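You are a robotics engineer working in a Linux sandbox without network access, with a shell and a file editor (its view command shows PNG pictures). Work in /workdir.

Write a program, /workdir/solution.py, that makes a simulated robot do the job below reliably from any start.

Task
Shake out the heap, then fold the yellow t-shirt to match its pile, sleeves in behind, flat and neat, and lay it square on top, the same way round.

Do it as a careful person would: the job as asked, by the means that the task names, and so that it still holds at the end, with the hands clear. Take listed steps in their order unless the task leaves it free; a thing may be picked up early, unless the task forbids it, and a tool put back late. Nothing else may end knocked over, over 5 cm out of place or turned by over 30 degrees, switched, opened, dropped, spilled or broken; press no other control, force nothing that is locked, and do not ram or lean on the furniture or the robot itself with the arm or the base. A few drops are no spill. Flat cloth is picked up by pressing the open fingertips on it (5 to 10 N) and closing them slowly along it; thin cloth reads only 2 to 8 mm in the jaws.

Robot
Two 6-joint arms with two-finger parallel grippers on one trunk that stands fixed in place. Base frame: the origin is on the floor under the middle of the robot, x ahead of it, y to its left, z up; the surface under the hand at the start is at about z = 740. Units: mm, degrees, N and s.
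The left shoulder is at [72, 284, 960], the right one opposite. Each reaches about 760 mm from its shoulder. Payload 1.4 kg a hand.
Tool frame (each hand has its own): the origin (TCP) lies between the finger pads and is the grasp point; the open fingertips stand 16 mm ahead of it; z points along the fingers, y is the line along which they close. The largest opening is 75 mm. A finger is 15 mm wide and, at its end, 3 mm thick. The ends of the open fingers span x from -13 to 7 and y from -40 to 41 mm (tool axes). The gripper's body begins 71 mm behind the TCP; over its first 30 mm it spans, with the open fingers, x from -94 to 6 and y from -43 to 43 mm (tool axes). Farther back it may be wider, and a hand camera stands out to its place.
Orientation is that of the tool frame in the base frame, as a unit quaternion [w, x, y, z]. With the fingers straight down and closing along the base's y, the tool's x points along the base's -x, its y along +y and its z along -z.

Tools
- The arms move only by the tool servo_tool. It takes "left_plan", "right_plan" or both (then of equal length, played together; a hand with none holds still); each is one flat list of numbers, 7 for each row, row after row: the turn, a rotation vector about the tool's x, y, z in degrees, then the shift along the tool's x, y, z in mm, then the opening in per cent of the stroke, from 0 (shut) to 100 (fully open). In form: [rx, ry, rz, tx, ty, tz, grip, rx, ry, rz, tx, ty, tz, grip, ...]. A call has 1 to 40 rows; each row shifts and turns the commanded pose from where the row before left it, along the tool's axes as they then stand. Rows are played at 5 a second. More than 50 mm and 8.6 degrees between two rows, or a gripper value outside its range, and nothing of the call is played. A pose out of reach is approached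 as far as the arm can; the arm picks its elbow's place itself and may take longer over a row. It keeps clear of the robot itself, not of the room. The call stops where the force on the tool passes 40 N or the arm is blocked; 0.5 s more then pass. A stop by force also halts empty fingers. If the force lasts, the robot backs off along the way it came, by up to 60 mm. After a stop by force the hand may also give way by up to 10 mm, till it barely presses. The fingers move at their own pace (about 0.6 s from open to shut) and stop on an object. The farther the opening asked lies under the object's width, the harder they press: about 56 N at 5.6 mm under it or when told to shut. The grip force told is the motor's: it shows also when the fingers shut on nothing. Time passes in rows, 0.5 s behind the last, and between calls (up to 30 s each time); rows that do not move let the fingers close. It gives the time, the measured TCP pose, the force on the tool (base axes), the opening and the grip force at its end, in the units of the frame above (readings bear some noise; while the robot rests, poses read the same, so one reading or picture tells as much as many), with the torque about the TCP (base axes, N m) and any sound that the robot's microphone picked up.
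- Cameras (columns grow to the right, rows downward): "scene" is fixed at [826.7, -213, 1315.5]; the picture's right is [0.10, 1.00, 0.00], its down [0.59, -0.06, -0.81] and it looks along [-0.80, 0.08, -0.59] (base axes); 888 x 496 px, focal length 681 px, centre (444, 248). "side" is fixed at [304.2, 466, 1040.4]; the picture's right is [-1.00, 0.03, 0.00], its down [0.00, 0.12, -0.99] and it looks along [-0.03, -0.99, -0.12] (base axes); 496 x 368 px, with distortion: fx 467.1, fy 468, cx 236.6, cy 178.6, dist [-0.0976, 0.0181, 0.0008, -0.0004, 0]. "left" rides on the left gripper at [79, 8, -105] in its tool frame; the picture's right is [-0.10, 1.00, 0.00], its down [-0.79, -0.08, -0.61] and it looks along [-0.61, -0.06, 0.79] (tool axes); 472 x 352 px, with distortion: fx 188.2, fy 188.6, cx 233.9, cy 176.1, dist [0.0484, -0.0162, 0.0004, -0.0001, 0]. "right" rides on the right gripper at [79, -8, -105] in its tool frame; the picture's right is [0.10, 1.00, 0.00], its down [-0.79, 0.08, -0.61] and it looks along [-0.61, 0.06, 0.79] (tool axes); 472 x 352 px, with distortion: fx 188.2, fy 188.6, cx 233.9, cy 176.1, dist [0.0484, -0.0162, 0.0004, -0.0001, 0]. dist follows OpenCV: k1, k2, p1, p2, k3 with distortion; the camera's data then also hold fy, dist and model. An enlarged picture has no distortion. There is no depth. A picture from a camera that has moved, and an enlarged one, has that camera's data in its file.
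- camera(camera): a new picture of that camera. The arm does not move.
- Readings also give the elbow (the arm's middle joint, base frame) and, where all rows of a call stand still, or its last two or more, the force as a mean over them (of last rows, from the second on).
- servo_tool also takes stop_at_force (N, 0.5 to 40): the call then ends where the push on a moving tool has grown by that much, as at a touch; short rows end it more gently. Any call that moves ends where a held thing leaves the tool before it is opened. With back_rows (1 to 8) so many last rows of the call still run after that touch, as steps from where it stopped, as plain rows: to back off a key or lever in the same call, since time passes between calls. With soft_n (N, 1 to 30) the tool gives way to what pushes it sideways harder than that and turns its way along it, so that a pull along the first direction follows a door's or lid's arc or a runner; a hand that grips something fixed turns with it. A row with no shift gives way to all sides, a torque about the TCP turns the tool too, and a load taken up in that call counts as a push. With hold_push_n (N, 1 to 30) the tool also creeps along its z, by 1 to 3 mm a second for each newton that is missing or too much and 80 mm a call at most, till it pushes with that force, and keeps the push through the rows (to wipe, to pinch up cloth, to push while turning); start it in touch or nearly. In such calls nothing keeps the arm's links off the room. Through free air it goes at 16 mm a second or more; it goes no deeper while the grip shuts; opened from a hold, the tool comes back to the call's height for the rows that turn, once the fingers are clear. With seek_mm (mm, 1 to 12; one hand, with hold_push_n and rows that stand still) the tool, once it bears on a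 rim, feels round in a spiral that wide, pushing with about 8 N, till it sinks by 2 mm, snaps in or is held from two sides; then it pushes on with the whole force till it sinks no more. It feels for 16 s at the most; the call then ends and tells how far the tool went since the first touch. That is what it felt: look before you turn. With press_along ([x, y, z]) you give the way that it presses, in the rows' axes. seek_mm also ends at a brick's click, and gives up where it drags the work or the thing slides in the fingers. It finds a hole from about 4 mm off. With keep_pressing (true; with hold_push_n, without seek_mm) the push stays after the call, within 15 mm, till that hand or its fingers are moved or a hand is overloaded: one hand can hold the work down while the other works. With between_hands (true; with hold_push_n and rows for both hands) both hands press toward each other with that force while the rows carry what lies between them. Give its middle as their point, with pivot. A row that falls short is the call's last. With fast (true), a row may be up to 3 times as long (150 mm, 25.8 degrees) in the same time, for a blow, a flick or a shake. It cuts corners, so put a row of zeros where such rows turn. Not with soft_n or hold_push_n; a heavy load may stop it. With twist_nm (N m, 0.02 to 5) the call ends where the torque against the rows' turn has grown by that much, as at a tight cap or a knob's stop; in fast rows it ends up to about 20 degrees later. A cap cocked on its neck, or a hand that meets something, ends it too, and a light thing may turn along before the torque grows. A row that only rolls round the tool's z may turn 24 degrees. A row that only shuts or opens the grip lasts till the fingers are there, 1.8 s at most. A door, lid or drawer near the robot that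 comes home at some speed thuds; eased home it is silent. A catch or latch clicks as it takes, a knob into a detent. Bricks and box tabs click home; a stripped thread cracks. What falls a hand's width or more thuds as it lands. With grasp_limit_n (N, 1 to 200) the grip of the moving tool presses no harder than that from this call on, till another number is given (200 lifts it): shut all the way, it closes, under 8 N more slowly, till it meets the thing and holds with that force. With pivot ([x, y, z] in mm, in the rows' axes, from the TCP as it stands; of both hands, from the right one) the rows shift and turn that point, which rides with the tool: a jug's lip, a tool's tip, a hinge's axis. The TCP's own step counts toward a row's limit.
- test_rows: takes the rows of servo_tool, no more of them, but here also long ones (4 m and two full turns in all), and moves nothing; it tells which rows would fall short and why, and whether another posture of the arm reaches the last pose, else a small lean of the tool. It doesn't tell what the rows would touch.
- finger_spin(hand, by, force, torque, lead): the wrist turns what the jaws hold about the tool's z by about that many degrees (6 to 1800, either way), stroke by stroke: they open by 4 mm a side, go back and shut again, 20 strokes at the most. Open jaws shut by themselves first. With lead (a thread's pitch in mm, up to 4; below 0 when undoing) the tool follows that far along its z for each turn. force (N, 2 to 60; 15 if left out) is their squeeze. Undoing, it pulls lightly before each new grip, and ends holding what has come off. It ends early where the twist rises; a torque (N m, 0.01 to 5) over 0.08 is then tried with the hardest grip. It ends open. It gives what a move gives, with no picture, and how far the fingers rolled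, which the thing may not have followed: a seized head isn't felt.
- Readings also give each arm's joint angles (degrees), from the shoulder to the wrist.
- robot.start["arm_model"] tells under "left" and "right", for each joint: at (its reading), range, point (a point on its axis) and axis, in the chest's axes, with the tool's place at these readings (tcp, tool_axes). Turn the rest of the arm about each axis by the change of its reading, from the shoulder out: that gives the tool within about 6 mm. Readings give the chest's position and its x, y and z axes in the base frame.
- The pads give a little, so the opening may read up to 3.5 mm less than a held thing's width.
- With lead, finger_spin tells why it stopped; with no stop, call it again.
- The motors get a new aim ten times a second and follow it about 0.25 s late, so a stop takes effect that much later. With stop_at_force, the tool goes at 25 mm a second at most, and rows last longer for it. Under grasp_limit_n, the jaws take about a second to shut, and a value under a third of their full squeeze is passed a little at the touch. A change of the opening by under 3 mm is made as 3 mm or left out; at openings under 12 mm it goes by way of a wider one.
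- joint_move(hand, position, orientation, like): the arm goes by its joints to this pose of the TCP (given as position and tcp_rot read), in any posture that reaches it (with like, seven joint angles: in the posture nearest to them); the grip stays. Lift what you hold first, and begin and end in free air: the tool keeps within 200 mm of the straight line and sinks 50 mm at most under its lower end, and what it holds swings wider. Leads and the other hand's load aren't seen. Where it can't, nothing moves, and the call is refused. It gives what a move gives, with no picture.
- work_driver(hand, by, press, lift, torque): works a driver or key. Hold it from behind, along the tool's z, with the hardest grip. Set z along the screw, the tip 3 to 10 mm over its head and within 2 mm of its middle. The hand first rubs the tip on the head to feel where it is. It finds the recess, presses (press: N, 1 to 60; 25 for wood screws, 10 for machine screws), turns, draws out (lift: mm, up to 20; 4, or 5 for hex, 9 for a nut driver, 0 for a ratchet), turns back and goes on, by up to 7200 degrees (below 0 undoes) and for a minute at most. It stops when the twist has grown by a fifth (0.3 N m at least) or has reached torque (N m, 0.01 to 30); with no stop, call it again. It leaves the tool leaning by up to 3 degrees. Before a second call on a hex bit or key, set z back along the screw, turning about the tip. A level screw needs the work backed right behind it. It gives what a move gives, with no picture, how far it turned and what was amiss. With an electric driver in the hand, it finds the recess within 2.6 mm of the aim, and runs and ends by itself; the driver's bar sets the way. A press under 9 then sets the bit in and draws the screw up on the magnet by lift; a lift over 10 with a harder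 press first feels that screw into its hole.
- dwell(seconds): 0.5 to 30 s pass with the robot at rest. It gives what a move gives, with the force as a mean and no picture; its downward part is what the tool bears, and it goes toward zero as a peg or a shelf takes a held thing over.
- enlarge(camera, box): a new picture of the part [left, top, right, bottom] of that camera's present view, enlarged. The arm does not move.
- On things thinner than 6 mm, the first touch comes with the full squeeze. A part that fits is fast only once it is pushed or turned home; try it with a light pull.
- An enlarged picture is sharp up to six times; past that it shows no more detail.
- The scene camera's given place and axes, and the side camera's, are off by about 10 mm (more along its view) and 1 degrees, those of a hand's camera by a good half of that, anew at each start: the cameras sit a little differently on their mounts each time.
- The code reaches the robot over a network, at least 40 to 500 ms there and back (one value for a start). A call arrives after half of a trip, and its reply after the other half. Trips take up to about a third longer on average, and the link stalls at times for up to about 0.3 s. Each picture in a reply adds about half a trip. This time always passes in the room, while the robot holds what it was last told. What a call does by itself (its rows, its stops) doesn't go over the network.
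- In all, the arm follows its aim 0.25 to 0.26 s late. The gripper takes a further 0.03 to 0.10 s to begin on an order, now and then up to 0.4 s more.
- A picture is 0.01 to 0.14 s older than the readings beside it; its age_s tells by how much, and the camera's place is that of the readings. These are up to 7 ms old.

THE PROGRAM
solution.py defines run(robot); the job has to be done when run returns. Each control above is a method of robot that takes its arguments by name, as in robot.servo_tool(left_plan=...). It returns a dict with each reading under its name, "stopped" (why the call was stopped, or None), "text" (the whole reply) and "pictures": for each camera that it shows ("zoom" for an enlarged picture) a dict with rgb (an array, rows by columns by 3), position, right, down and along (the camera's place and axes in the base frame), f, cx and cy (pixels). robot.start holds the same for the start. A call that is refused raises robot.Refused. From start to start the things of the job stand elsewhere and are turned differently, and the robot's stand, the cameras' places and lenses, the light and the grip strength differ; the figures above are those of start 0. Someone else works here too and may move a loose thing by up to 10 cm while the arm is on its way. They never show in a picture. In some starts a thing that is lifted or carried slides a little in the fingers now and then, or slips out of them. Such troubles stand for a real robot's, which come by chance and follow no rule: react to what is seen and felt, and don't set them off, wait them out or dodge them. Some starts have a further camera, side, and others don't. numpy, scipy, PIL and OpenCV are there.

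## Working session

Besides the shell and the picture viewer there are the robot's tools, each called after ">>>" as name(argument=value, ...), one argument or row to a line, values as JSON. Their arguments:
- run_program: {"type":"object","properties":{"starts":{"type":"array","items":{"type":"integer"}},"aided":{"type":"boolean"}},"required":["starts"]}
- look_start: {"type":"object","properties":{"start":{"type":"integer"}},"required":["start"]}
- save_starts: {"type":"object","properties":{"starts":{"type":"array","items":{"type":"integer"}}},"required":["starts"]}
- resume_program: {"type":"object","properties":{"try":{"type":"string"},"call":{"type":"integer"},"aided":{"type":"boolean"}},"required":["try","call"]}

Start 0 reads:
time: 0.0
left_position: [270.4, -22.9, 985.1]
left_tcp_rot: [-0.002, 0.002, 1.0, -0.004]
left_ft_force: [-0.7, 0.3, -0.1]
left_ft_torque: [0.02, 0.0, 0.01]
left_opening: 75.0
left_grasp_force: 0.0
left_joint angles: [51.6, 32.4, 0.0, 61.7, 85.6, 89.5, 51.4]
left_elbow: [160.0, 173.1, 1183.1]
right_position: [264.1, -293.0, 982.9]
right_tcp_rot: [0.005, -0.002, 1.0, 0.003]
right_ft_force: [0.1, 0.2, -0.6]
right_ft_torque: [0.0, 0.01, 0.0]
right_opening: 75.0
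right_grasp_force: 0.1
right_joint angles: [1.5, -5.7, 0.0, 109.3, 75.9, 89.7, 1.3]
right_elbow: [54.1, -299.8, 1223.1]
chest position: [0.0, 0.1, 959.9]
chest axes: [[1.0, 0.0, 0.0], [0.0, 1.0, 0.0], [0.0, 0.0, 1.0]]
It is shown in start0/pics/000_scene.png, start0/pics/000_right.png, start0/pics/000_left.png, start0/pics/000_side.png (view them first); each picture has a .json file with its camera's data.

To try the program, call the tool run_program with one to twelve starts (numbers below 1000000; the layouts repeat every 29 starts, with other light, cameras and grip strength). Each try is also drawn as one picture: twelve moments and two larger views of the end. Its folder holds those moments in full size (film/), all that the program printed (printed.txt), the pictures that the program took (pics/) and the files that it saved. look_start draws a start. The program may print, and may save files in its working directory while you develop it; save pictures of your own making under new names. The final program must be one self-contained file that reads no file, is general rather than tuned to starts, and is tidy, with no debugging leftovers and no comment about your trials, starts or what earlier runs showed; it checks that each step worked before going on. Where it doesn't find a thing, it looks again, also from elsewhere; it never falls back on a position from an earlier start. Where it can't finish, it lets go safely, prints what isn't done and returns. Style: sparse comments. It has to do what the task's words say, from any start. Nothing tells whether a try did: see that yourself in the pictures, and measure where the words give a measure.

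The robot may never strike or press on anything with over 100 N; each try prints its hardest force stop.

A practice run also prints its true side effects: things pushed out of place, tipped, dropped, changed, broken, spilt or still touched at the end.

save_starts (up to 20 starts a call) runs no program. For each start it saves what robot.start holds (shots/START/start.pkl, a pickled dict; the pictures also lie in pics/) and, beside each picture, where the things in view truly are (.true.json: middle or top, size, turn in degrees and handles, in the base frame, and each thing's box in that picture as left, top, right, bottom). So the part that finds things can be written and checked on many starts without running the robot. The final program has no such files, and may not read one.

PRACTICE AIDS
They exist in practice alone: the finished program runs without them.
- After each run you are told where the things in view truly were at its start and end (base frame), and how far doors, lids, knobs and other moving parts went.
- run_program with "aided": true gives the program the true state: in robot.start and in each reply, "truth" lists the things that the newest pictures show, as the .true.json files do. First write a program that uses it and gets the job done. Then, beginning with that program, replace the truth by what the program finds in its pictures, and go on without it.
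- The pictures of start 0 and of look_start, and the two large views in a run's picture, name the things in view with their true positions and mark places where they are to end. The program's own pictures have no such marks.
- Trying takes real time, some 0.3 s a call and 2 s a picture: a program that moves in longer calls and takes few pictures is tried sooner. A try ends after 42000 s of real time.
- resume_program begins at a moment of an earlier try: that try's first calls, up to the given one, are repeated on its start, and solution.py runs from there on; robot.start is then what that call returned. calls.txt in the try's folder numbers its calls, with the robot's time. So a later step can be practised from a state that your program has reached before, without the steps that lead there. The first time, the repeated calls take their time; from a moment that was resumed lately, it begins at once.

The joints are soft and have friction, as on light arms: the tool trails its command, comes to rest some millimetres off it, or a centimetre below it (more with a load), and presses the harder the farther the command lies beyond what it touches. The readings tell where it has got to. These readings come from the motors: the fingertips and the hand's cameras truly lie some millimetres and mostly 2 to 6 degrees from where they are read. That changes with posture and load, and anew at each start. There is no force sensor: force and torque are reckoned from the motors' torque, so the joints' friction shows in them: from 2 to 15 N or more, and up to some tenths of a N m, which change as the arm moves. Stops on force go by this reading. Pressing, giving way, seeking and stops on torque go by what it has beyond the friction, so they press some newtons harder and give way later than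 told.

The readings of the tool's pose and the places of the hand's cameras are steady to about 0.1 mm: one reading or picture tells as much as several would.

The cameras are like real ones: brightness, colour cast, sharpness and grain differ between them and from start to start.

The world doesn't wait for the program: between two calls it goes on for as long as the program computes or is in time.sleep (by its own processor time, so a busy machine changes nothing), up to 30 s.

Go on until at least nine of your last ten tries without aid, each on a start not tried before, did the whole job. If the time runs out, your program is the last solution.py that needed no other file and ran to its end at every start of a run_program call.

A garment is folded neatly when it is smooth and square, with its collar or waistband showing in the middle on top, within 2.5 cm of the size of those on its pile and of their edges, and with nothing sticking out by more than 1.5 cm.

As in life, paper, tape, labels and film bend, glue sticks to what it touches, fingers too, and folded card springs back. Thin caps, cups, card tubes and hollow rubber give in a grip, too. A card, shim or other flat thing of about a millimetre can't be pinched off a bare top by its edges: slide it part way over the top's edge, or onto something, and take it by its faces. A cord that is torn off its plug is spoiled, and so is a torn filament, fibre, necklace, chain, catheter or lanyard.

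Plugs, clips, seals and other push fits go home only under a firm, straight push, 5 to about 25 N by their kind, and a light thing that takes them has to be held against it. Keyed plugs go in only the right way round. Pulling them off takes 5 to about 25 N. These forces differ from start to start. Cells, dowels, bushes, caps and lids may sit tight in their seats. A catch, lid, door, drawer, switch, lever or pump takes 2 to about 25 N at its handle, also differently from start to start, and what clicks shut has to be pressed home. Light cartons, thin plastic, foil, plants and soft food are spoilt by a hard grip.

```bash
cd /workdir; ls -laR . | head -50; for f in start0/pics/*.json; do echo $f; cat $f; echo; done; nproc; free -g; python3 -V
```

```text
.:
total 16
drwxr-xr-x  4 agent agent 4096 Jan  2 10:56 .
drwxr-xr-x 22 root  root  4096 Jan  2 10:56 ..
drwxr-xr-x  2 agent agent 4096 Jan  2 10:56 pics
drwxr-xr-x  3 agent agent 4096 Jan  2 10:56 start0

./pics:
total 8
drwxr-xr-x 2 agent agent 4096 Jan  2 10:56 .
drwxr-xr-x 4 agent agent 4096 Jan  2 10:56 ..

./start0:
total 12
drwxr-xr-x 3 agent agent 4096 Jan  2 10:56 .
drwxr-xr-x 4 agent agent 4096 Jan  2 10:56 ..
drwxr-xr-x 2 agent agent 4096 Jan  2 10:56 pics

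./start0/pics:
total 1368
drwxr-xr-x 2 agent agent   4096 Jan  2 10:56 .
drwxr-xr-x 3 agent agent   4096 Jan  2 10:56 ..
-rw-r--r-- 1 agent agent    274 Jan  1  1970 000_left.json
-rw-r--r-- 1 agent agent 212615 Jan  1  1970 000_left.png
-rw-r--r-- 1 agent agent    276 Jan  1  1970 000_right.json
-rw-r--r-- 1 agent agent 230821 Jan  1  1970 000_right.png
-rw-r--r-- 1 agent agent    194 Jan  1  1970 000_scene.json
-rw-r--r-- 1 agent agent 692002 Jan  1  1970 000_scene.png
-rw-r--r-- 1 agent agent    274 Jan  1  1970 000_side.json
-rw-r--r-- 1 agent agent 235847 Jan  1  1970 000_side.png
start0/pics/000_left.json
{"position": [192.4, -14.2, 1090.0], "right": [0.1001, 0.9949, -0.0089], "down": [0.7898, -0.074, 0.6088], "along": [0.605, -0.068, -0.7933], "f": 188.2, "cx": 233.9, "cy": 176.1, "fy": 188.6, "dist": [0.0484, -0.0162, 0.0004, -0.0001, 0], "model": "radial", "age_s": 0.042}
start0/pics/000_right.json
{"position": [183.6, -301.2, 1087.5], "right": [-0.1021, 0.9948, 0.0044], "down": [0.7815, 0.0774, 0.6191], "along": [0.6155, 0.0667, -0.7854], "f": 188.2, "cx": 233.9, "cy": 176.1, "fy": 188.6, "dist": [0.0484, -0.0162, 0.0004, -0.0001, 0], "model": "radial", "age_s": 0.031}
start0/pics/000_scene.json
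{"position": [826.7, -213.0, 1315.5], "right": [0.0956, 0.9954, 0.0], "down": [0.5897, -0.0567, -0.8056], "along": [-0.802, 0.0771, -0.5924], "f": 681.4, "cx": 444.0, "cy": 248.0, "age_s": 0.05}
start0/pics/000_side.json
{"position": [304.2, 466.0, 1040.4], "right": [-0.9995, 0.0325, 0.0], "down": [0.004, 0.1228, -0.9924], "along": [-0.0323, -0.9919, -0.1229], "f": 467.1, "cx": 236.6, "cy": 178.6, "fy": 468.0, "dist": [-0.0976, 0.0181, 0.0008, -0.0004, 0], "model": "radial", "age_s": 0.044}
2
               total        used        free      shared  buff/cache   available
Mem:               3           0           3           0           0           3
Swap:              0           0           0
Python 3.13.15
```

View /workdir/start0/pics/000_scene.png

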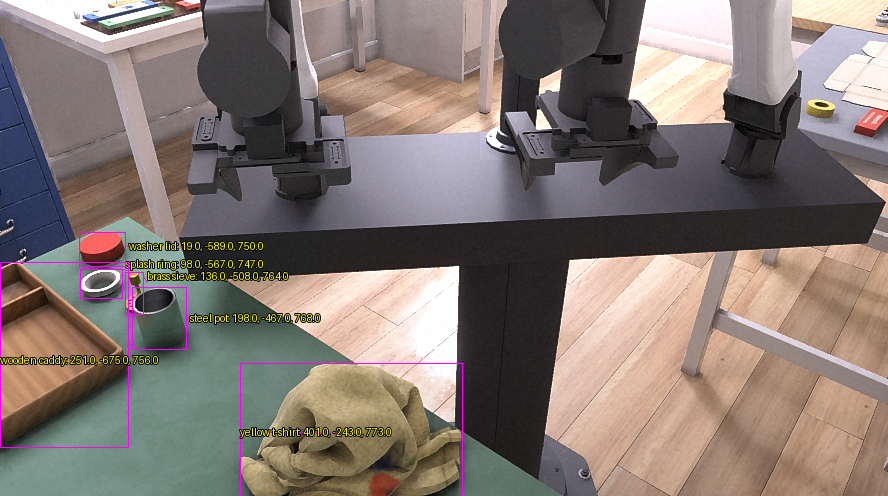

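View /workdir/start0/pics/000_right.png

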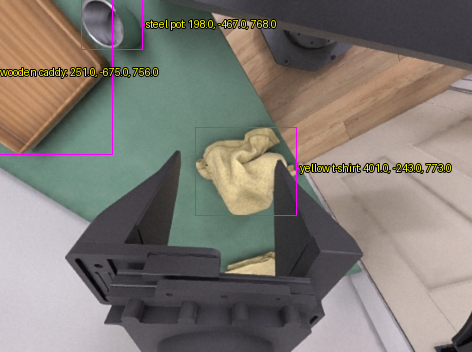

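View /workdir/start0/pics/000_left.png

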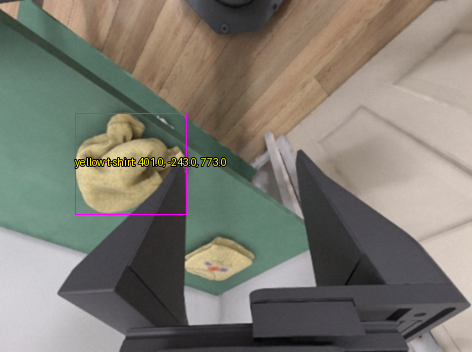

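View /workdir/start0/pics/000_side.png

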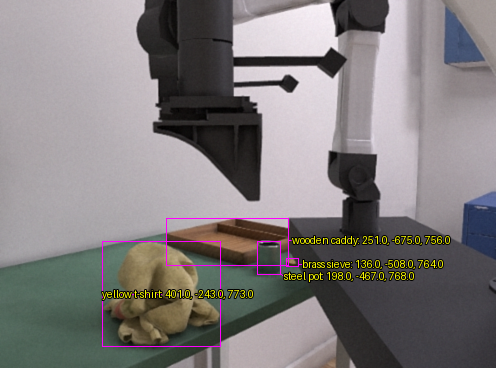

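>>> save_starts(
  starts=[0,1,2,3,4,5,6,7,8,9,10,11,12,13,14,15,16,17,18,19],
)

```text
shots/0: start.pkl, pics/000_scene.true.json, pics/000_right.true.json, pics/000_left.true.json, pics/000_side.true.json
shots/1: start.pkl, pics/000_scene.true.json, pics/000_right.true.json, pics/000_left.true.json, pics/000_side.true.json
shots/2: start.pkl, pics/000_scene.true.json, pics/000_right.true.json, pics/000_left.true.json, pics/000_side.true.json
shots/3: start.pkl, pics/000_scene.true.json, pics/000_right.true.json, pics/000_left.true.json, pics/000_side.true.json
shots/4: start.pkl, pics/000_scene.true.json, pics/000_right.true.json, pics/000_left.true.json, pics/000_side.true.json
shots/5: start.pkl, pics/000_scene.true.json, pics/000_right.true.json, pics/000_left.true.json, pics/000_side.true.json
shots/6: start.pkl, pics/000_scene.true.json, pics/000_right.true.json, pics/000_left.true.json, pics/000_side.true.json
shots/7: start.pkl, pics/000_scene.true.json, pics/000_right.true.json, pics/000_left.true.json, pics/000_side.true.json
shots/8: start.pkl, pics/000_scene.true.json, pics/000_right.true.json, pics/000_left.true.json, pics/000_side.true.json
shots/9: start.pkl, pics/000_scene.true.json, pics/000_right.true.json, pics/000_left.true.json, pics/000_side.true.json
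shots/10: start.pkl, pics/000_scene.true.json, pics/000_right.true.json, pics/000_left.true.json, pics/000_side.true.json
shots/11: start.pkl, pics/000_scene.true.json, pics/000_right.true.json, pics/000_left.true.json, pics/000_side.true.json
shots/12: start.pkl, pics/000_scene.true.json, pics/000_right.true.json, pics/000_left.true.json, pics/000_side.true.json
shots/13: start.pkl, pics/000_scene.true.json, pics/000_right.true.json, pics/000_left.true.json, pics/000_side.true.json
shots/14: start.pkl, pics/000_scene.true.json, pics/000_right.true.json, pics/000_left.true.json, pics/000_side.true.json
shots/15: start.pkl, pics/000_scene.true.json, pics/000_right.true.json, pics/000_left.true.json, pics/000_side.true.json
shots/16: start.pkl, pics/000_scene.true.json, pics/000_right.true.json, pics/000_left.true.json, pics/000_side.true.json
shots/17: start.pkl, pics/000_scene.true.json, pics/000_right.true.json, pics/000_left.true.json, pics/000_side.true.json
shots/18: start.pkl, pics/000_scene.true.json, pics/000_right.true.json, pics/000_left.true.json, pics/000_side.true.json
shots/19: start.pkl, pics/000_scene.true.json, pics/000_right.true.json, pics/000_left.true.json, pics/000_side.true.json
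```

>>> look_start(
  start=1,
)

```text
time: 0.0
left_position: [272.0, -12.9, 985.1]
left_tcp_rot: [0.001, 0.002, 1.0, -0.003]
left_ft_force: [-0.4, 0.5, 0.0]
left_ft_torque: [0.02, 0.0, -0.03]
left_opening: 75.0
left_grasp_force: 0.0
left_joint angles: [50.6, 30.3, 0.0, 64.9, 84.4, 89.8, 50.5]
left_elbow: [157.1, 181.0, 1187.9]
right_position: [293.8, -356.4, 983.1]
right_tcp_rot: [0.0, -0.005, 1.0, -0.003]
right_ft_force: [-0.4, 0.4, -0.2]
right_ft_torque: [0.03, 0.02, 0.02]
right_opening: 75.0
right_grasp_force: 0.0
right_joint angles: [-11.3, 2.4, 0.0, 101.5, 76.1, 90.3, -11.8]
right_elbow: [90.0, -306.0, 1223.9]
chest position: [0.2, -0.0, 960.0]
chest axes: [[1.0, 0.0, 0.0], [0.0, 1.0, 0.0], [0.0, 0.0, 1.0]]
pictures: runs/002_start1/pics/000_scene.png, runs/002_start1/pics/000_right.png, runs/002_start1/pics/000_left.png, runs/002_start1/pics/000_side.png
```

>>> save_starts(
  starts=[20,21,22,23,24,25,26,27,28],
)

```text
shots/20: start.pkl, pics/000_scene.true.json, pics/000_right.true.json, pics/000_left.true.json, pics/000_side.true.json
shots/21: start.pkl, pics/000_scene.true.json, pics/000_right.true.json, pics/000_left.true.json, pics/000_side.true.json
shots/22: start.pkl, pics/000_scene.true.json, pics/000_right.true.json, pics/000_left.true.json, pics/000_side.true.json
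shots/23: start.pkl, pics/000_scene.true.json, pics/000_right.true.json, pics/000_left.true.json, pics/000_side.true.json
shots/24: start.pkl, pics/000_scene.true.json, pics/000_right.true.json, pics/000_left.true.json, pics/000_side.true.json
shots/25: start.pkl, pics/000_scene.true.json, pics/000_right.true.json, pics/000_left.true.json, pics/000_side.true.json
shots/26: start.pkl, pics/000_scene.true.json, pics/000_right.true.json, pics/000_left.true.json, pics/000_side.true.json
shots/27: start.pkl, pics/000_scene.true.json, pics/000_right.true.json, pics/000_left.true.json, pics/000_side.true.json
shots/28: start.pkl, pics/000_scene.true.json, pics/000_right.true.json, pics/000_left.true.json, pics/000_side.true.json
```

```bash
cd /workdir; for f in shots/0/pics/*.true.json; do echo $f; cat $f; echo; done; python3 -c "
import pickle
d=pickle.load(open('shots/0/start.pkl','rb'))
for k,v in d.items():
    if k=='pictures':
        for c,p in v.items(): print(c,{a:(b if a!='rgb' else b.shape) for a,b in p.items()})
    else: print(k,repr(v))
"; pip list 2>/dev/null; which gcc g++ cc clang
```

```text
shots/0/pics/000_left.true.json
{"time_s": 0.0, "things": [{"name": "yellow t-shirt", "centre": [401.0, -243.0, 773.0], "corners": [[399.0, -349.0, 755.0], [493.0, -267.0, 742.0], [435.0, -141.0, 747.0], [302.0, -221.0, 750.0]], "top_z": 852.0, "own_corners": [[326.0, -189.0, 750.0], [365.0, -263.0, 741.0], [410.0, -346.0, 745.0], [432.0, -153.0, 741.0]], "lies_open": 0.21, "neck": [488.0, -274.0, 745.0], "box": [75, 113, 186, 214]}, {"name": "steel pot", "centre": [198.0, -467.0, 768.0], "size": [48.0, 48.0, 56.0], "yaw": 135.0, "tilt": 0, "foot_top_z": [740.0, 796.0]}, {"name": "brass sieve", "centre": [136.0, -508.0, 764.0], "size": [38.0, 38.0, 49.0], "yaw": 135.0,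 "tilt": 0, "foot_top_z": [740.0, 789.0]}, {"name": "splash ring", "centre": [98.0, -567.0, 747.0], "size": [48.0, 48.0, 14.0], "yaw": 135.0, "tilt": 0, "foot_top_z": [740.0, 754.0]}, {"name": "washer lid", "centre": [19.0, -589.0, 750.0], "size": [54.0, 54.0, 21.0], "yaw": 135.0, "tilt": 0, "foot_top_z": [740.0, 761.0]}, {"name": "wooden caddy", "centre": [251.0, -675.0, 756.0], "size": [260.0, 260.0, 32.0], "yaw": -135.0, "tilt": 0, "foot_top_z": [740.0, 772.0]}]}
shots/0/pics/000_right.true.json
{"time_s": 0.0, "things": [{"name": "yellow t-shirt", "centre": [401.0, -243.0, 773.0], "corners": [[399.0, -349.0, 755.0], [493.0, -267.0, 742.0], [435.0, -141.0, 747.0], [302.0, -221.0, 750.0]], "top_z": 852.0, "own_corners": [[326.0, -189.0, 750.0], [365.0, -263.0, 741.0], [410.0, -346.0, 745.0], [432.0, -153.0, 741.0]], "lies_open": 0.21, "neck": [488.0, -274.0, 745.0], "box": [195, 127, 296, 215]}, {"name": "steel pot", "centre": [198.0, -467.0, 768.0], "size": [48.0, 48.0, 56.0], "yaw": 135.0, "tilt": 0, "foot_top_z": [740.0, 796.0], "box": [81, -3, 142, 49]}, {"name": "brass sieve", "centre": [136.0, -508.0, 764.0], "size": [38.0, 38.0, 49.0], "yaw": 135.0, "tilt": 0, "foot_top_z": [740.0, 789.0]}, {"name": "splash ring", "centre": [98.0, -567.0, 747.0], "size": [48.0, 48.0, 14.0], "yaw": 135.0, "tilt": 0, "foot_top_z": [740.0, 754.0]}, {"name": "washer lid", "centre": [19.0, -589.0, 750.0], "size": [54.0, 54.0, 21.0], "yaw": 135.0, "tilt": 0, "foot_top_z": [740.0, 761.0]}, {"name": "wooden caddy", "centre": [251.0, -675.0, 756.0], "size": [260.0, 260.0, 32.0], "yaw": -135.0, "tilt": 0, "foot_top_z": [740.0, 772.0], "box": [-9, -4, 112, 154]}]}
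shots/0/pics/000_scene.true.json
{"time_s": 0.0, "things": [{"name": "yellow t-shirt", "centre": [401.0, -243.0, 773.0], "corners": [[399.0, -349.0, 755.0], [493.0, -267.0, 742.0], [435.0, -141.0, 747.0], [302.0, -221.0, 750.0]], "top_z": 852.0, "own_corners": [[326.0, -189.0, 750.0], [365.0, -263.0, 741.0], [410.0, -346.0, 745.0], [432.0, -153.0, 741.0]], "lies_open": 0.21, "neck": [488.0, -274.0, 745.0], "box": [240, 363, 462, 496]}, {"name": "steel pot", "centre": [198.0, -467.0, 768.0], "size": [48.0, 48.0, 56.0], "yaw": 135.0, "tilt": 0, "foot_top_z": [740.0, 796.0], "box": [132, 287, 186, 349]}, {"name": "brass sieve", "centre": [136.0, -508.0, 764.0], "size": [38.0, 38.0, 49.0], "yaw": 135.0, "tilt": 0, "foot_top_z": [740.0, 789.0], "box": [125, 272, 143, 314]}, {"name": "splash ring", "centre": [98.0, -567.0, 747.0], "size": [48.0, 48.0, 14.0], "yaw": 135.0, "tilt": 0, "foot_top_z": [740.0, 754.0], "box": [80, 269, 122, 298]}, {"name": "washer lid", "centre": [19.0, -589.0, 750.0], "size": [54.0, 54.0, 21.0], "yaw": 135.0, "tilt": 0, "foot_top_z": [740.0, 761.0], "box": [79, 232, 125, 266]}, {"name": "wooden caddy", "centre": [251.0, -675.0, 756.0], "size": [260.0, 260.0, 32.0], "yaw": -135.0, "tilt": 0, "foot_top_z": [740.0, 772.0], "box": [0, 262, 128, 447]}]}
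shots/0/pics/000_side.true.json
{"time_s": 0.0, "things": [{"name": "yellow t-shirt", "centre": [401.0, -243.0, 773.0], "corners": [[399.0, -349.0, 755.0], [493.0, -267.0, 742.0], [435.0, -141.0, 747.0], [302.0, -221.0, 750.0]], "top_z": 852.0, "own_corners": [[326.0, -189.0, 750.0], [365.0, -263.0, 741.0], [410.0, -346.0, 745.0], [432.0, -153.0, 741.0]], "lies_open": 0.21, "neck": [488.0, -274.0, 745.0], "box": [102, 241, 220, 346]}, {"name": "steel pot", "centre": [198.0, -467.0, 768.0], "size": [48.0, 48.0, 56.0], "yaw": 135.0, "tilt": 0, "foot_top_z": [740.0, 796.0], "box": [257, 241, 280, 274]}, {"name": "brass sieve", "centre": [136.0, -508.0, 764.0], "size": [38.0, 38.0, 49.0], "yaw": 135.0, "tilt": 0, "foot_top_z": [740.0, 789.0], "box": [286, 258, 298, 266]}, {"name": "splash ring", "centre": [98.0, -567.0, 747.0], "size": [48.0, 48.0, 14.0], "yaw": 135.0, "tilt": 0, "foot_top_z": [740.0, 754.0]}, {"name": "washer lid", "centre": [19.0, -589.0, 750.0], "size": [54.0, 54.0, 21.0], "yaw": 135.0, "tilt": 0, "foot_top_z": [740.0, 761.0]}, {"name": "wooden caddy", "centre": [251.0, -675.0, 756.0], "size": [260.0, 260.0, 32.0], "yaw": -135.0, "tilt": 0, "foot_top_z": [740.0, 772.0], "box": [166, 218, 288, 265]}]}
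stopped None
text 'time: 0.0\nleft_position: [270.4, -22.9, 985.1]\nleft_tcp_rot: [-0.002, 0.002, 1.0, -0.004]\nleft_ft_force: [-0.7, 0.3, -0.1]\nleft_ft_torque: [0.02, 0.0, 0.01]\nleft_opening: 75.0\nleft_grasp_force: 0.0\nleft_joint angles: [51.6, 32.4, 0.0, 61.7, 85.6, 89.5, 51.4]\nleft_elbow: [160.0, 173.1, 1183.1]\nright_position: [264.1, -293.0, 982.9]\nright_tcp_rot: [0.005, -0.002, 1.0, 0.003]\nright_ft_force: [0.1, 0.2, -0.6]\nright_ft_torque: [0.0, 0.01, 0.0]\nright_opening: 75.0\nright_grasp_force: 0.1\nright_joint angles: [1.5, -5.7, 0.0, 109.3, 75.9, 89.7, 1.3]\nright_elbow: [54.1, -299.8, 1223.1]\nchest position: [0.0, 0.1, 959.9]\nchest axes: [[1.0, 0.0, 0.0], [0.0, 1.0, 0.0], [0.0, 0.0, 1.0]]'
time 0.0
left_position [270.4, -22.9, 985.1]
left_tcp_rot [-0.002, 0.002, 1.0, -0.004]
left_ft_force [-0.7, 0.3, -0.1]
left_ft_torque [0.02, 0.0, 0.01]
left_opening 75.0
left_grasp_force 0.0
left_joint angles [51.6, 32.4, 0.0, 61.7, 85.6, 89.5, 51.4]
left_elbow [160.0, 173.1, 1183.1]
right_position [264.1, -293.0, 982.9]
right_tcp_rot [0.005, -0.002, 1.0, 0.003]
right_ft_force [0.1, 0.2, -0.6]
right_ft_torque [0.0, 0.01, 0.0]
right_opening 75.0
right_grasp_force 0.1
right_joint angles [1.5, -5.7, 0.0, 109.3, 75.9, 89.7, 1.3]
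right_elbow [54.1, -299.8, 1223.1]
chest position [0.0, 0.1, 959.9]
chest axes [[1.0, 0.0, 0.0], [0.0, 1.0, 0.0], [0.0, 0.0, 1.0]]
scene {'position': array([ 826.7, -213. , 1315.5]), 'right': array([0.0956, 0.9954, 0.    ]), 'down': array([ 0.5897, -0.0567, -0.8056]), 'along': array([-0.802 ,  0.0771, -0.5924]), 'f': 681.4, 'cx': 444.0, 'cy': 248.0, 'age_s': 0.05, 'rgb': (496, 888, 3)}
right {'position': array([ 183.6, -301.2, 1087.5]), 'right': array([-0.1021,  0.9948,  0.0044]), 'down': array([0.7815, 0.0774, 0.6191]), 'along': array([ 0.6155,  0.0667, -0.7854]), 'f': 188.2, 'cx': 233.9, 'cy': 176.1, 'fy': 188.6, 'dist': array([ 0.0484, -0.0162,  0.0004, -0.0001,  0.    ]), 'model': 'radial', 'age_s': 0.031, 'rgb': (352, 472, 3)}
left {'position': array([ 192.4,  -14.2, 1090. ]), 'right': array([ 0.1001,  0.9949, -0.0089]), 'down': array([ 0.7898, -0.074 ,  0.6088]), 'along': array([ 0.605 , -0.068 , -0.7933]), 'f': 188.2, 'cx': 233.9, 'cy': 176.1, 'fy': 188.6, 'dist': array([ 0.0484, -0.0162,  0.0004, -0.0001,  0.    ]), 'model': 'radial', 'age_s': 0.042, 'rgb': (352, 472, 3)}
side {'position': array([ 304.2,  466. , 1040.4]), 'right': array([-0.9995,  0.0325,  0.    ]), 'down': array([ 0.004 ,  0.1228, -0.9924]), 'along': array([-0.0323, -0.9919, -0.1229]), 'f': 467.1, 'cx': 236.6, 'cy': 178.6, 'fy': 468.0, 'dist': array([-0.0976,  0.0181,  0.0008, -0.0004,  0.    ]), 'model': 'radial', 'age_s': 0.044, 'rgb': (368, 496, 3)}
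arm_model {'left': {'at': [51.57, 32.4, 0.0, 61.69, 85.64, 89.53, 51.36], 'range': [[-148.0, 173.0], [-88.0, 118.0], [0.0, 0.0], [2.0, 175.0], [-88.0, 88.0], [2.0, 178.0], [-118.0, 118.0]], 'point': [[60.0, 300.0, -40.9], [72.4, 284.3, 0.0], [72.4, 284.3, 0.0], [160.3, 173.5, 222.9], [314.9, -21.3, 265.3], [339.7, -52.5, 191.5], [315.0, -21.9, 156.0]], 'axis': [[0.0, 0.0, -1.0], [0.7834, 0.6215, 0.0], [0.0, 0.0, 0.0], [0.7834, 0.6215, 0.0], [0.7834, 0.6215, 0.0], [0.6215, -0.7834, 0.0048], [0.0035, 0.0089, 1.0]], 'slides': [False, False, False, False, False, False, False], 'tcp': [270.5, -22.9, 25.1], 'tool_axes': [[-1.0, 0.0038, 0.0034], [0.0038, 1.0, -0.0089], [-0.0035, -0.0089, -1.0]]}, 'right': {'at': [1.48, -5.73, 0.0, 109.26, 75.89, 89.72, 1.3], 'range': [[-148.0, 173.0], [-88.0, 118.0], [0.0, 0.0], [2.0, 175.0], [-88.0, 88.0], [2.0, 178.0], [-118.0, 118.0]], 'point': [[60.0, -300.0, -40.9], [80.0, -299.5, 0.0], [80.0, -299.5, 0.0], [53.7, -300.1, 262.7], [305.8, -293.6, 263.7], [346.0, -292.6, 190.1], [306.9, -293.4, 154.4]], 'axis': [[0.0, 0.0, 1.0], [-0.0259, 0.9997, 0.0], [0.0, 0.0, 0.0], [-0.0259, 0.9997, 0.0], [-0.0259, 0.9997, 0.0], [-0.9996, -0.0259, -0.01], [0.0099, 0.0052, -0.9999]], 'slides': [False, False, False, False, False, False, False], 'tcp': [264.2, -292.9, 22.9], 'tool_axes': [[-0.9999, -0.0033, -0.0099], [-0.0033, 1.0, 0.0051], [0.0099, 0.0052, -0.9999]]}}which: no gcc in (/usr/local/sbin:/usr/local/bin:/usr/sbin:/usr/bin:/sbin:/bin)
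which: no g++ in (/usr/local/sbin:/usr/local/bin:/usr/sbin:/usr/bin:/sbin:/bin)
which: no cc in (/usr/local/sbin:/usr/local/bin:/usr/sbin:/usr/bin:/sbin:/bin)
which: no clang in (/usr/local/sbin:/usr/local/bin:/usr/sbin:/usr/bin:/sbin:/bin)
```

```bash
cd /workdir; python3 -c "
import pickle, json, glob, numpy as np, cv2
import scipy, PIL
print(np.__version__, scipy.__version__, cv2.__version__, PIL.__version__)
rows=[]
for s in range(29):
    d=pickle.load(open(f'shots/{s}/start.pkl','rb'))
    t={}
    for f in glob.glob(f'shots/{s}/pics/*.true.json'):
        for x in json.load(open(f))['things']: t[x['name']]=x
    print(s,d['left_position'],d['right_position'],list(d['pictures']), d['pictures']['scene']['position'], d['pictures']['scene']['along'],d['pictures']['scene']['f'],d['pictures']['scene']['rgb'].shape,d['pictures']['left']['f'])
    for n,x in t.items(): print('    ',n,x['centre'],x.get('size'),x.get('yaw'),x.get('top_z'),x.get('lies_open'))
    ims=[]
    for c in ['scene','left','right','side']:
        if c in d['pictures']:
            im=d['pictures'][c]['rgb']
            im=cv2.resize(im,(int(im.shape[1]*300/im.shape[0]),300),interpolation=cv2.INTER_AREA)
            ims.append(im)
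    im=np.hstack(ims)
    out=np.zeros((300,1760,3),np.uint8); out[:,:im.shape[1]]=im[:,:1760]
    cv2.putText(out,str(s),(5,25),0,1,(255,0,0),2)
    rows.append(out)
import os
os.makedirs('v',exist_ok=True)
for i in range(0,29,5):
    cv2.imwrite(f'v/starts{i}.jpg',np.vstack(rows[i:i+5])[:,:,::-1])
"; python3 -m pip list 2>/dev/null; ls /usr/local/lib/python3.13/site-packages
```

```text
2.3.5 1.16.1 4.12.0 12.3.0
0 [270.4, -22.9, 985.1] [264.1, -293.0, 982.9] ['scene', 'right', 'left', 'side'] [ 826.7 -213.  1315.5] [-0.802   0.0771 -0.5924] 681.4 (496, 888, 3) 188.2
     yellow t-shirt [401.0, -243.0, 773.0] None None 852.0 0.21
     steel pot [198.0, -467.0, 768.0] [48.0, 48.0, 56.0] 135.0 None None
     brass sieve [136.0, -508.0, 764.0] [38.0, 38.0, 49.0] 135.0 None None
     splash ring [98.0, -567.0, 747.0] [48.0, 48.0, 14.0] 135.0 None None
     washer lid [19.0, -589.0, 750.0] [54.0, 54.0, 21.0] 135.0 None None
     wooden caddy [251.0, -675.0, 756.0] [260.0, 260.0, 32.0] -135.0 None None
1 [272.0, -12.9, 985.1] [293.8, -356.4, 983.1] ['scene', 'right', 'left', 'side'] [ 859.   -79.1 1267.3] [-0.8296 -0.1489 -0.5381] 681.4 (496, 888, 3) 188.2
     yellow t-shirt [434.0, -209.0, 773.0] None None 852.0 0.21
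     steel pot [233.0, -431.0, 768.0] [48.0, 48.0, 56.0] 135.0 None None
     brass sieve [171.0, -472.0, 764.0] [38.0, 38.0, 49.0] 135.0 None None
     splash ring [133.0, -532.0, 747.0] [48.0, 48.0, 14.0] 135.0 None None
     wooden caddy [286.0, -640.0, 756.0] [260.0, 260.0, 32.0] -135.0 None None
     washer lid [54.0, -554.0, 750.0] [54.0, 54.0, 21.0] 135.0 None None
2 [269.3, -33.0, 985.1] [318.3, -431.6, 983.5] ['scene', 'right', 'left', 'side'] [ 870.8 -240.6 1260.5] [-0.8587  0.0071 -0.5124] 681.4 (496, 888, 3) 188.2
     yellow t-shirt [398.0, -315.0, 773.0] None None 852.0 0.21
     steel pot [198.0, -537.0, 768.0] [48.0, 48.0, 56.0] 135.0 None None
     brass sieve [136.0, -578.0, 764.0] [38.0, 38.0, 49.0] 135.0 None None
     splash ring [98.0, -638.0, 747.0] [48.0, 48.0, 14.0] 135.0 None None
     wooden caddy [251.0, -746.0, 756.0] [260.0, 260.0, 32.0] -135.0 None None
     washer lid [19.0, -660.0, 750.0] [54.0, 54.0, 21.0] 135.0 None None
3 [302.5, 302.1, 981.9] [263.9, -291.6, 982.4] ['scene', 'right', 'left', 'side'] [ 872.  -169.6 1425. ] [-0.7584 -0.0397 -0.6506] 681.4 (496, 888, 3) 188.2
     yellow t-shirt [398.0, -245.0, 773.0] None None 852.0 0.21
     steel pot [198.0, -467.0, 768.0] [48.0, 48.0, 56.0] 135.0 None None
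     door [475.0, 546.0, 999.0] None None None None
     brass sieve [136.0, -508.0, 764.0] [38.0, 38.0, 49.0] 135.0 None None
     door lever [679.0, 342.0, 1021.0] None None None None
     splash ring [98.0, -567.0, 747.0] [48.0, 48.0, 14.0] 135.0 None None
     washer lid [19.0, -589.0, 750.0] [54.0, 54.0, 21.0] 135.0 None None
     wooden caddy [251.0, -675.0, 756.0] [260.0, 260.0, 32.0] -135.0 None None
4 [271.3, -16.7, 985.3] [262.5, -293.9, 982.7] ['scene', 'right', 'left', 'side'] [ 834.4 -150.8 1304.7] [-0.8175 -0.0053 -0.576 ] 681.4 (496, 888, 3) 188.2
     yellow t-shirt [398.0, -245.0, 773.0] None None 852.0 0.21
     steel pot [198.0, -467.0, 768.0] [48.0, 48.0, 56.0] 135.0 None None
     brass sieve [136.0, -508.0, 764.0] [38.0, 38.0, 49.0] 135.0 None None
     splash ring [98.0, -567.0, 747.0] [48.0, 48.0, 14.0] 135.0 None None
     washer lid [19.0, -589.0, 750.0] [54.0, 54.0, 21.0] 135.0 None None
     wooden caddy [251.0, -675.0, 756.0] [260.0, 260.0, 32.0] -135.0 None None
5 [305.7, 297.9, 982.8] [280.9, -393.2, 983.1] ['scene', 'right', 'left', 'side'] [ 651.8 -410.9 1605.4] [-0.4318  0.1865 -0.8825] 681.4 (496, 888, 3) 188.2
     yellow t-shirt [434.0, -351.0, 773.0] None None 852.0 0.21
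     door [511.0, 440.0, 999.0] None None None None
     steel pot [233.0, -573.0, 768.0] [48.0, 48.0, 56.0] 135.0 None None
     brass sieve [171.0, -614.0, 764.0] [38.0, 38.0, 49.0] 135.0 None None
     splash ring [133.0, -673.0, 747.0] [48.0, 48.0, 14.0] 135.0 None None
     door lever [715.0, 236.0, 1021.0] None None None None
     washer lid [54.0, -695.0, 750.0] [54.0, 54.0, 21.0] 135.0 None None
6 [269.6, -38.9, 985.6] [261.9, -296.2, 983.0] ['scene', 'right', 'left', 'side'] [ 847.3 -224.6 1332.1] [-0.783   0.0656 -0.6186] 681.4 (496, 888, 3) 188.2
     yellow t-shirt [436.0, -279.0, 773.0] None None 852.0 0.21
     steel pot [233.0, -502.0, 768.0] [48.0, 48.0, 56.0] 135.0 None None
     brass sieve [171.0, -543.0, 764.0] [38.0, 38.0, 49.0] 135.0 None None
     splash ring [133.0, -602.0, 747.0] [48.0, 48.0, 14.0] 135.0 None None
7 [272.3, -7.2, 985.1] [242.2, -308.6, 1024.0] ['scene', 'right', 'left', 'side'] [ 101.1 -697.9 1308.3] [ 0.3082  0.7871 -0.5343] 681.4 (496, 888, 3) 188.2
     yellow t-shirt [401.0, -243.0, 773.0] None None 852.0 0.21
     steel pot [198.0, -467.0, 768.0] [48.0, 48.0, 56.0] 135.0 None None
     brass sieve [136.0, -508.0, 764.0] [38.0, 38.0, 49.0] 135.0 None None
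     splash ring [98.0, -567.0, 747.0] [48.0, 48.0, 14.0] 135.0 None None
     washer lid [19.0, -589.0, 750.0] [54.0, 54.0, 21.0] 135.0 None None
8 [271.4, 11.7, 984.9] [280.1, -277.0, 1032.7] ['scene', 'right', 'left', 'side'] [ 816.6    4.7 1330.6] [-0.7646 -0.2001 -0.6127] 681.4 (496, 888, 3) 188.2
     yellow t-shirt [434.0, -209.0, 773.0] None None 852.0 0.21
     steel pot [233.0, -431.0, 768.0] [48.0, 48.0, 56.0] 135.0 None None
     brass sieve [171.0, -472.0, 764.0] [38.0, 38.0, 49.0] 135.0 None None
     splash ring [133.0, -532.0, 747.0] [48.0, 48.0, 14.0] 135.0 None None
9 [271.4, 1.0, 985.1] [264.3, -290.9, 982.4] ['scene', 'right', 'left', 'side'] [ 744.6  -22.3 1396.1] [-0.6756 -0.2562 -0.6913] 681.4 (496, 888, 3) 188.2
     yellow t-shirt [401.0, -243.0, 773.0] None None 852.0 0.21
     steel pot [198.0, -467.0, 768.0] [48.0, 48.0, 56.0] 135.0 None None
     brass sieve [136.0, -508.0, 764.0] [38.0, 38.0, 49.0] 135.0 None None
     splash ring [98.0, -567.0, 747.0] [48.0, 48.0, 14.0] 135.0 None None
     washer lid [19.0, -589.0, 750.0] [54.0, 54.0, 21.0] 135.0 None None
10 [270.7, -20.7, 985.3] [301.9, -360.0, 983.1] ['scene', 'right', 'left', 'side'] [ 714.4 -143.9 1462.9] [-0.6138 -0.1594 -0.7732] 681.4 (496, 888, 3) 188.2
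     yellow t-shirt [401.0, -314.0, 773.0] None None 852.0 0.21
     steel pot [198.0, -537.0, 768.0] [48.0, 48.0, 56.0] 135.0 None None
11 [302.8, 299.7, 982.5] [289.8, -335.6, 983.4] ['scene', 'right', 'left', 'side'] [ 756.9 -223.4 1521.3] [-0.6241  0.0469 -0.7799] 681.4 (496, 888, 3) 188.2
     yellow t-shirt [401.0, -243.0, 773.0] None None 852.0 0.21
     steel pot [198.0, -467.0, 768.0] [48.0, 48.0, 56.0] 135.0 None None
     door [475.0, 546.0, 999.0] None None None None
     brass sieve [136.0, -508.0, 764.0] [38.0, 38.0, 49.0] 135.0 None None
     door lever [679.0, 342.0, 1021.0] None None None None
     splash ring [98.0, -567.0, 747.0] [48.0, 48.0, 14.0] 135.0 None None
     wooden caddy [251.0, -675.0, 756.0] [260.0, 260.0, 32.0] -135.0 None None
     washer lid [19.0, -589.0, 750.0] [54.0, 54.0, 21.0] 135.0 None None
12 [270.1, -32.7, 985.9] [332.1, -344.9, 984.2] ['scene', 'right', 'left', 'side'] [ 692.1 -184.3 1459.2] [-0.6137 -0.0059 -0.7895] 681.4 (496, 888, 3) 188.2
     yellow t-shirt [398.0, -245.0, 773.0] None None 852.0 0.21
     steel pot [198.0, -467.0, 768.0] [48.0, 48.0, 56.0] 135.0 None None
     wooden caddy [251.0, -675.0, 756.0] [260.0, 260.0, 32.0] -135.0 None None
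13 [305.6, 301.1, 982.8] [261.7, -361.6, 982.5] ['scene', 'right', 'left', 'side'] [ 873.8 -171.4 1434. ] [-0.7544 -0.0216 -0.6561] 681.4 (496, 888, 3) 188.2
     yellow t-shirt [398.0, -245.0, 773.0] None None 852.0 0.21
     steel pot [198.0, -467.0, 768.0] [48.0, 48.0, 56.0] 135.0 None None
     door [475.0, 546.0, 999.0] None None None None
     brass sieve [136.0, -508.0, 764.0] [38.0, 38.0, 49.0] 135.0 None None
     splash ring [98.0, -567.0, 747.0] [48.0, 48.0, 14.0] 135.0 None None
     door lever [679.0, 342.0, 1021.0] None None None None
     wooden caddy [251.0, -675.0, 756.0] [260.0, 260.0, 32.0] -135.0 None None
     washer lid [19.0, -589.0, 750.0] [54.0, 54.0, 21.0] 135.0 None None
14 [271.6, -1.0, 984.9] [238.6, -362.8, 982.5] ['scene', 'right', 'left', 'side'] [ 811.6  -80.2 1301.3] [-0.8037 -0.1376 -0.5789] 681.4 (496, 888, 3) 188.2
     yellow t-shirt [401.0, -243.0, 773.0] None None 852.0 0.21
     steel pot [198.0, -467.0, 768.0] [48.0, 48.0, 56.0] 135.0 None None
     brass sieve [136.0, -508.0, 764.0] [38.0, 38.0, 49.0] 135.0 None None
     splash ring [98.0, -567.0, 747.0] [48.0, 48.0, 14.0] 135.0 None None
     washer lid [19.0, -589.0, 750.0] [54.0, 54.0, 21.0] 135.0 None None
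     wooden caddy [251.0, -675.0, 756.0] [260.0, 260.0, 32.0] -135.0 None None
15 [269.9, -14.0, 984.9] [268.6, -288.4, 1009.7] ['scene', 'right', 'left', 'side'] [ 831.8 -168.6 1308.7] [-0.8129  0.0143 -0.5822] 681.4 (496, 888, 3) 188.2
     yellow t-shirt [401.0, -243.0, 773.0] None None 852.0 0.21
     steel pot [198.0, -467.0, 768.0] [48.0, 48.0, 56.0] 135.0 None None
     brass sieve [136.0, -508.0, 764.0] [38.0, 38.0, 49.0] 135.0 None None
     splash ring [98.0, -567.0, 747.0] [48.0, 48.0, 14.0] 135.0 None None
16 [271.8, -19.9, 985.8] [253.1, -300.3, 1007.7] ['scene', 'right', 'left', 'side'] [ 892.2 -216.1 1267.2] [-0.846   0.0723 -0.5283] 681.4 (496, 888, 3) 188.2
     yellow t-shirt [436.0, -279.0, 773.0] None None 852.0 0.21
     steel pot [233.0, -502.0, 768.0] [48.0, 48.0, 56.0] 135.0 None None
     brass sieve [171.0, -543.0, 764.0] [38.0, 38.0, 49.0] 135.0 None None
     splash ring [133.0, -602.0, 747.0] [48.0, 48.0, 14.0] 135.0 None None
17 [271.5, -20.0, 985.6] [266.0, -383.9, 982.8] ['scene', 'right', 'left', 'side'] [ 733.  -239.3 1412.7] [-0.6771  0.0805 -0.7314] 681.4 (496, 888, 3) 188.2
     yellow t-shirt [398.0, -245.0, 773.0] None None 852.0 0.21
     steel pot [198.0, -467.0, 768.0] [48.0, 48.0, 56.0] 135.0 None None
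     brass sieve [136.0, -508.0, 764.0] [38.0, 38.0, 49.0] 135.0 None None
     splash ring [98.0, -567.0, 747.0] [48.0, 48.0, 14.0] 135.0 None None
     wooden caddy [251.0, -675.0, 756.0] [260.0, 260.0, 32.0] -135.0 None None
     washer lid [19.0, -589.0, 750.0] [54.0, 54.0, 21.0] 135.0 None None
18 [272.0, -2.7, 985.1] [249.2, -304.0, 982.5] ['scene', 'right', 'left', 'side'] [ 716.  -272.7 1432.1] [-0.646   0.1302 -0.7521] 681.4 (496, 888, 3) 188.2
     yellow t-shirt [401.0, -243.0, 773.0] None None 852.0 0.21
     steel pot [198.0, -467.0, 768.0] [48.0, 48.0, 56.0] 135.0 None None
     brass sieve [136.0, -508.0, 764.0] [38.0, 38.0, 49.0] 135.0 None None
     splash ring [98.0, -567.0, 747.0] [48.0, 48.0, 14.0] 135.0 None None
     washer lid [19.0, -589.0, 750.0] [54.0, 54.0, 21.0] 135.0 None None
     wooden caddy [251.0, -675.0, 756.0] [260.0, 260.0, 32.0] -135.0 None None
19 [274.4, -46.9, 985.1] [323.9, -392.4, 983.3] ['scene', 'right', 'left', 'side'] [ 145.  -674.  1402.8] [ 0.2003  0.6628 -0.7215] 681.4 (496, 888, 3) 188.2
     yellow t-shirt [365.0, -349.0, 773.0] None None 852.0 0.21
     steel pot [163.0, -573.0, 768.0] [48.0, 48.0, 56.0] 135.0 None None
     brass sieve [100.0, -614.0, 764.0] [38.0, 38.0, 49.0] 135.0 None None
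20 [271.8, -31.2, 985.5] [328.2, -380.2, 983.2] ['scene', 'right', 'left', 'side'] [  93.  -716.5 1272. ] [ 0.3143  0.8195 -0.4792] 681.4 (496, 888, 3) 188.2
     yellow t-shirt [398.0, -245.0, 773.0] None None 852.0 0.21
     steel pot [198.0, -467.0, 768.0] [48.0, 48.0, 56.0] 135.0 None None
     brass sieve [136.0, -508.0, 764.0] [38.0, 38.0, 49.0] 135.0 None None
     splash ring [98.0, -567.0, 747.0] [48.0, 48.0, 14.0] 135.0 None None
     wooden caddy [251.0, -675.0, 756.0] [260.0, 260.0, 32.0] -135.0 None None
21 [305.8, 297.9, 983.9] [331.4, -370.6, 983.3] ['scene', 'right', 'left', 'side'] [-160.  -461.2 1419.5] [ 0.6193  0.4432 -0.6481] 681.4 (496, 888, 3) 188.2
     yellow t-shirt [365.0, -349.0, 773.0] None None 852.0 0.21
     door [440.0, 440.0, 999.0] None None None None
     steel pot [163.0, -573.0, 768.0] [48.0, 48.0, 56.0] 135.0 None None
     door lever [644.0, 236.0, 1021.0] None None None None
     brass sieve [100.0, -614.0, 764.0] [38.0, 38.0, 49.0] 135.0 None None
22 [271.6, -0.5, 984.9] [245.4, -373.8, 982.6] ['scene', 'right', 'left', 'side'] [ 441.1  330.8 1307.2] [-0.2439 -0.8232 -0.5127] 681.4 (496, 888, 3) 188.2
     yellow t-shirt [401.0, -243.0, 773.0] None None 852.0 0.21
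     steel pot [198.0, -467.0, 768.0] [48.0, 48.0, 56.0] 135.0 None None
     wooden caddy [251.0, -675.0, 756.0] [260.0, 260.0, 32.0] -135.0 None None
23 [269.1, -39.0, 985.7] [280.1, -357.4, 982.8] ['scene', 'right', 'left', 'side'] [ 810.5 -153.2 1323.4] [-0.7916 -0.0608 -0.608 ] 681.4 (496, 888, 3) 188.2
     yellow t-shirt [401.0, -243.0, 773.0] None None 852.0 0.21
     steel pot [198.0, -467.0, 768.0] [48.0, 48.0, 56.0] 135.0 None None
     brass sieve [136.0, -508.0, 764.0] [38.0, 38.0, 49.0] 135.0 None None
     splash ring [98.0, -567.0, 747.0] [48.0, 48.0, 14.0] 135.0 None None
     wooden caddy [251.0, -675.0, 756.0] [260.0, 260.0, 32.0] -135.0 None None
     washer lid [19.0, -589.0, 750.0] [54.0, 54.0, 21.0] 135.0 None None
24 [272.4, -19.5, 985.5] [270.3, -323.3, 982.4] ['scene', 'right', 'left', 'side'] [ 667.3 -166.9 1475.5] [-0.5795 -0.0334 -0.8143] 681.4 (496, 888, 3) 188.2
     yellow t-shirt [398.0, -245.0, 773.0] None None 852.0 0.21
     steel pot [198.0, -467.0, 768.0] [48.0, 48.0, 56.0] 135.0 None None
     brass sieve [136.0, -508.0, 764.0] [38.0, 38.0, 49.0] 135.0 None None
     splash ring [98.0, -567.0, 747.0] [48.0, 48.0, 14.0] 135.0 None None
     wooden caddy [251.0, -675.0, 756.0] [260.0, 260.0, 32.0] -135.0 None None
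     washer lid [19.0, -589.0, 750.0] [54.0, 54.0, 21.0] 135.0 None None
25 [305.5, 300.0, 982.4] [279.1, -435.8, 982.9] ['scene', 'right', 'left', 'side'] [-637.9 -273.4 1608.8] [ 0.8292  0.161  -0.5352] 681.4 (496, 888, 3) 188.2
     yellow t-shirt [401.0, -243.0, 773.0] None None 852.0 0.21
     steel pot [198.0, -467.0, 768.0] [48.0, 48.0, 56.0] 135.0 None None
     brass sieve [136.0, -508.0, 764.0] [38.0, 38.0, 49.0] 135.0 None None
     door [475.0, 546.0, 999.0] None None None None
     splash ring [98.0, -567.0, 747.0] [48.0, 48.0, 14.0] 135.0 None None
     wooden caddy [251.0, -675.0, 756.0] [260.0, 260.0, 32.0] -135.0 None None
     door lever [679.0, 342.0, 1021.0] None None None None
26 [270.7, -21.7, 986.0] [247.5, -304.4, 982.6] ['scene', 'right', 'left', 'side'] [ 108.1 -641.4 1413.8] [ 0.3453  0.6489 -0.678 ] 681.4 (496, 888, 3) 188.2
     yellow t-shirt [436.0, -279.0, 773.0] None None 852.0 0.21
     steel pot [233.0, -502.0, 768.0] [48.0, 48.0, 56.0] 135.0 None None
     brass sieve [171.0, -543.0, 764.0] [38.0, 38.0, 49.0] 135.0 None None
     splash ring [133.0, -602.0, 747.0] [48.0, 48.0, 14.0] 135.0 None None
     washer lid [54.0, -624.0, 750.0] [54.0, 54.0, 21.0] 135.0 None None
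27 [270.0, -33.1, 985.9] [244.1, -372.9, 1005.3] ['scene', 'right', 'left', 'side'] [ 373.8  346.  1296.9] [-0.0805 -0.8787 -0.4706] 681.4 (496, 888, 3) 188.2
     yellow t-shirt [436.0, -279.0, 773.0] None None 852.0 0.21
     steel pot [233.0, -502.0, 768.0] [48.0, 48.0, 56.0] 135.0 None None
     brass sieve [171.0, -543.0, 764.0] [38.0, 38.0, 49.0] 135.0 None None
     splash ring [133.0, -602.0, 747.0] [48.0, 48.0, 14.0] 135.0 None None
     washer lid [54.0, -624.0, 750.0] [54.0, 54.0, 21.0] 135.0 None None
     wooden caddy [286.0, -711.0, 756.0] [260.0, 260.0, 32.0] -135.0 None None
28 [273.0, -19.0, 985.2] [301.4, -407.8, 983.2] ['scene', 'right', 'left', 'side'] [ 629.   227.  1311.6] [-0.3369 -0.7452 -0.5754] 681.4 (496, 888, 3) 188.2
     yellow t-shirt [434.0, -209.0, 773.0] None None 852.0 0.21
     steel pot [233.0, -431.0, 768.0] [48.0, 48.0, 56.0] 135.0 None None
     brass sieve [171.0, -472.0, 764.0] [38.0, 38.0, 49.0] 135.0 None None
     splash ring [133.0, -532.0, 747.0] [48.0, 48.0, 14.0] 135.0 None None
     wooden caddy [286.0, -640.0, 756.0] [260.0, 260.0, 32.0] -135.0 None None
```

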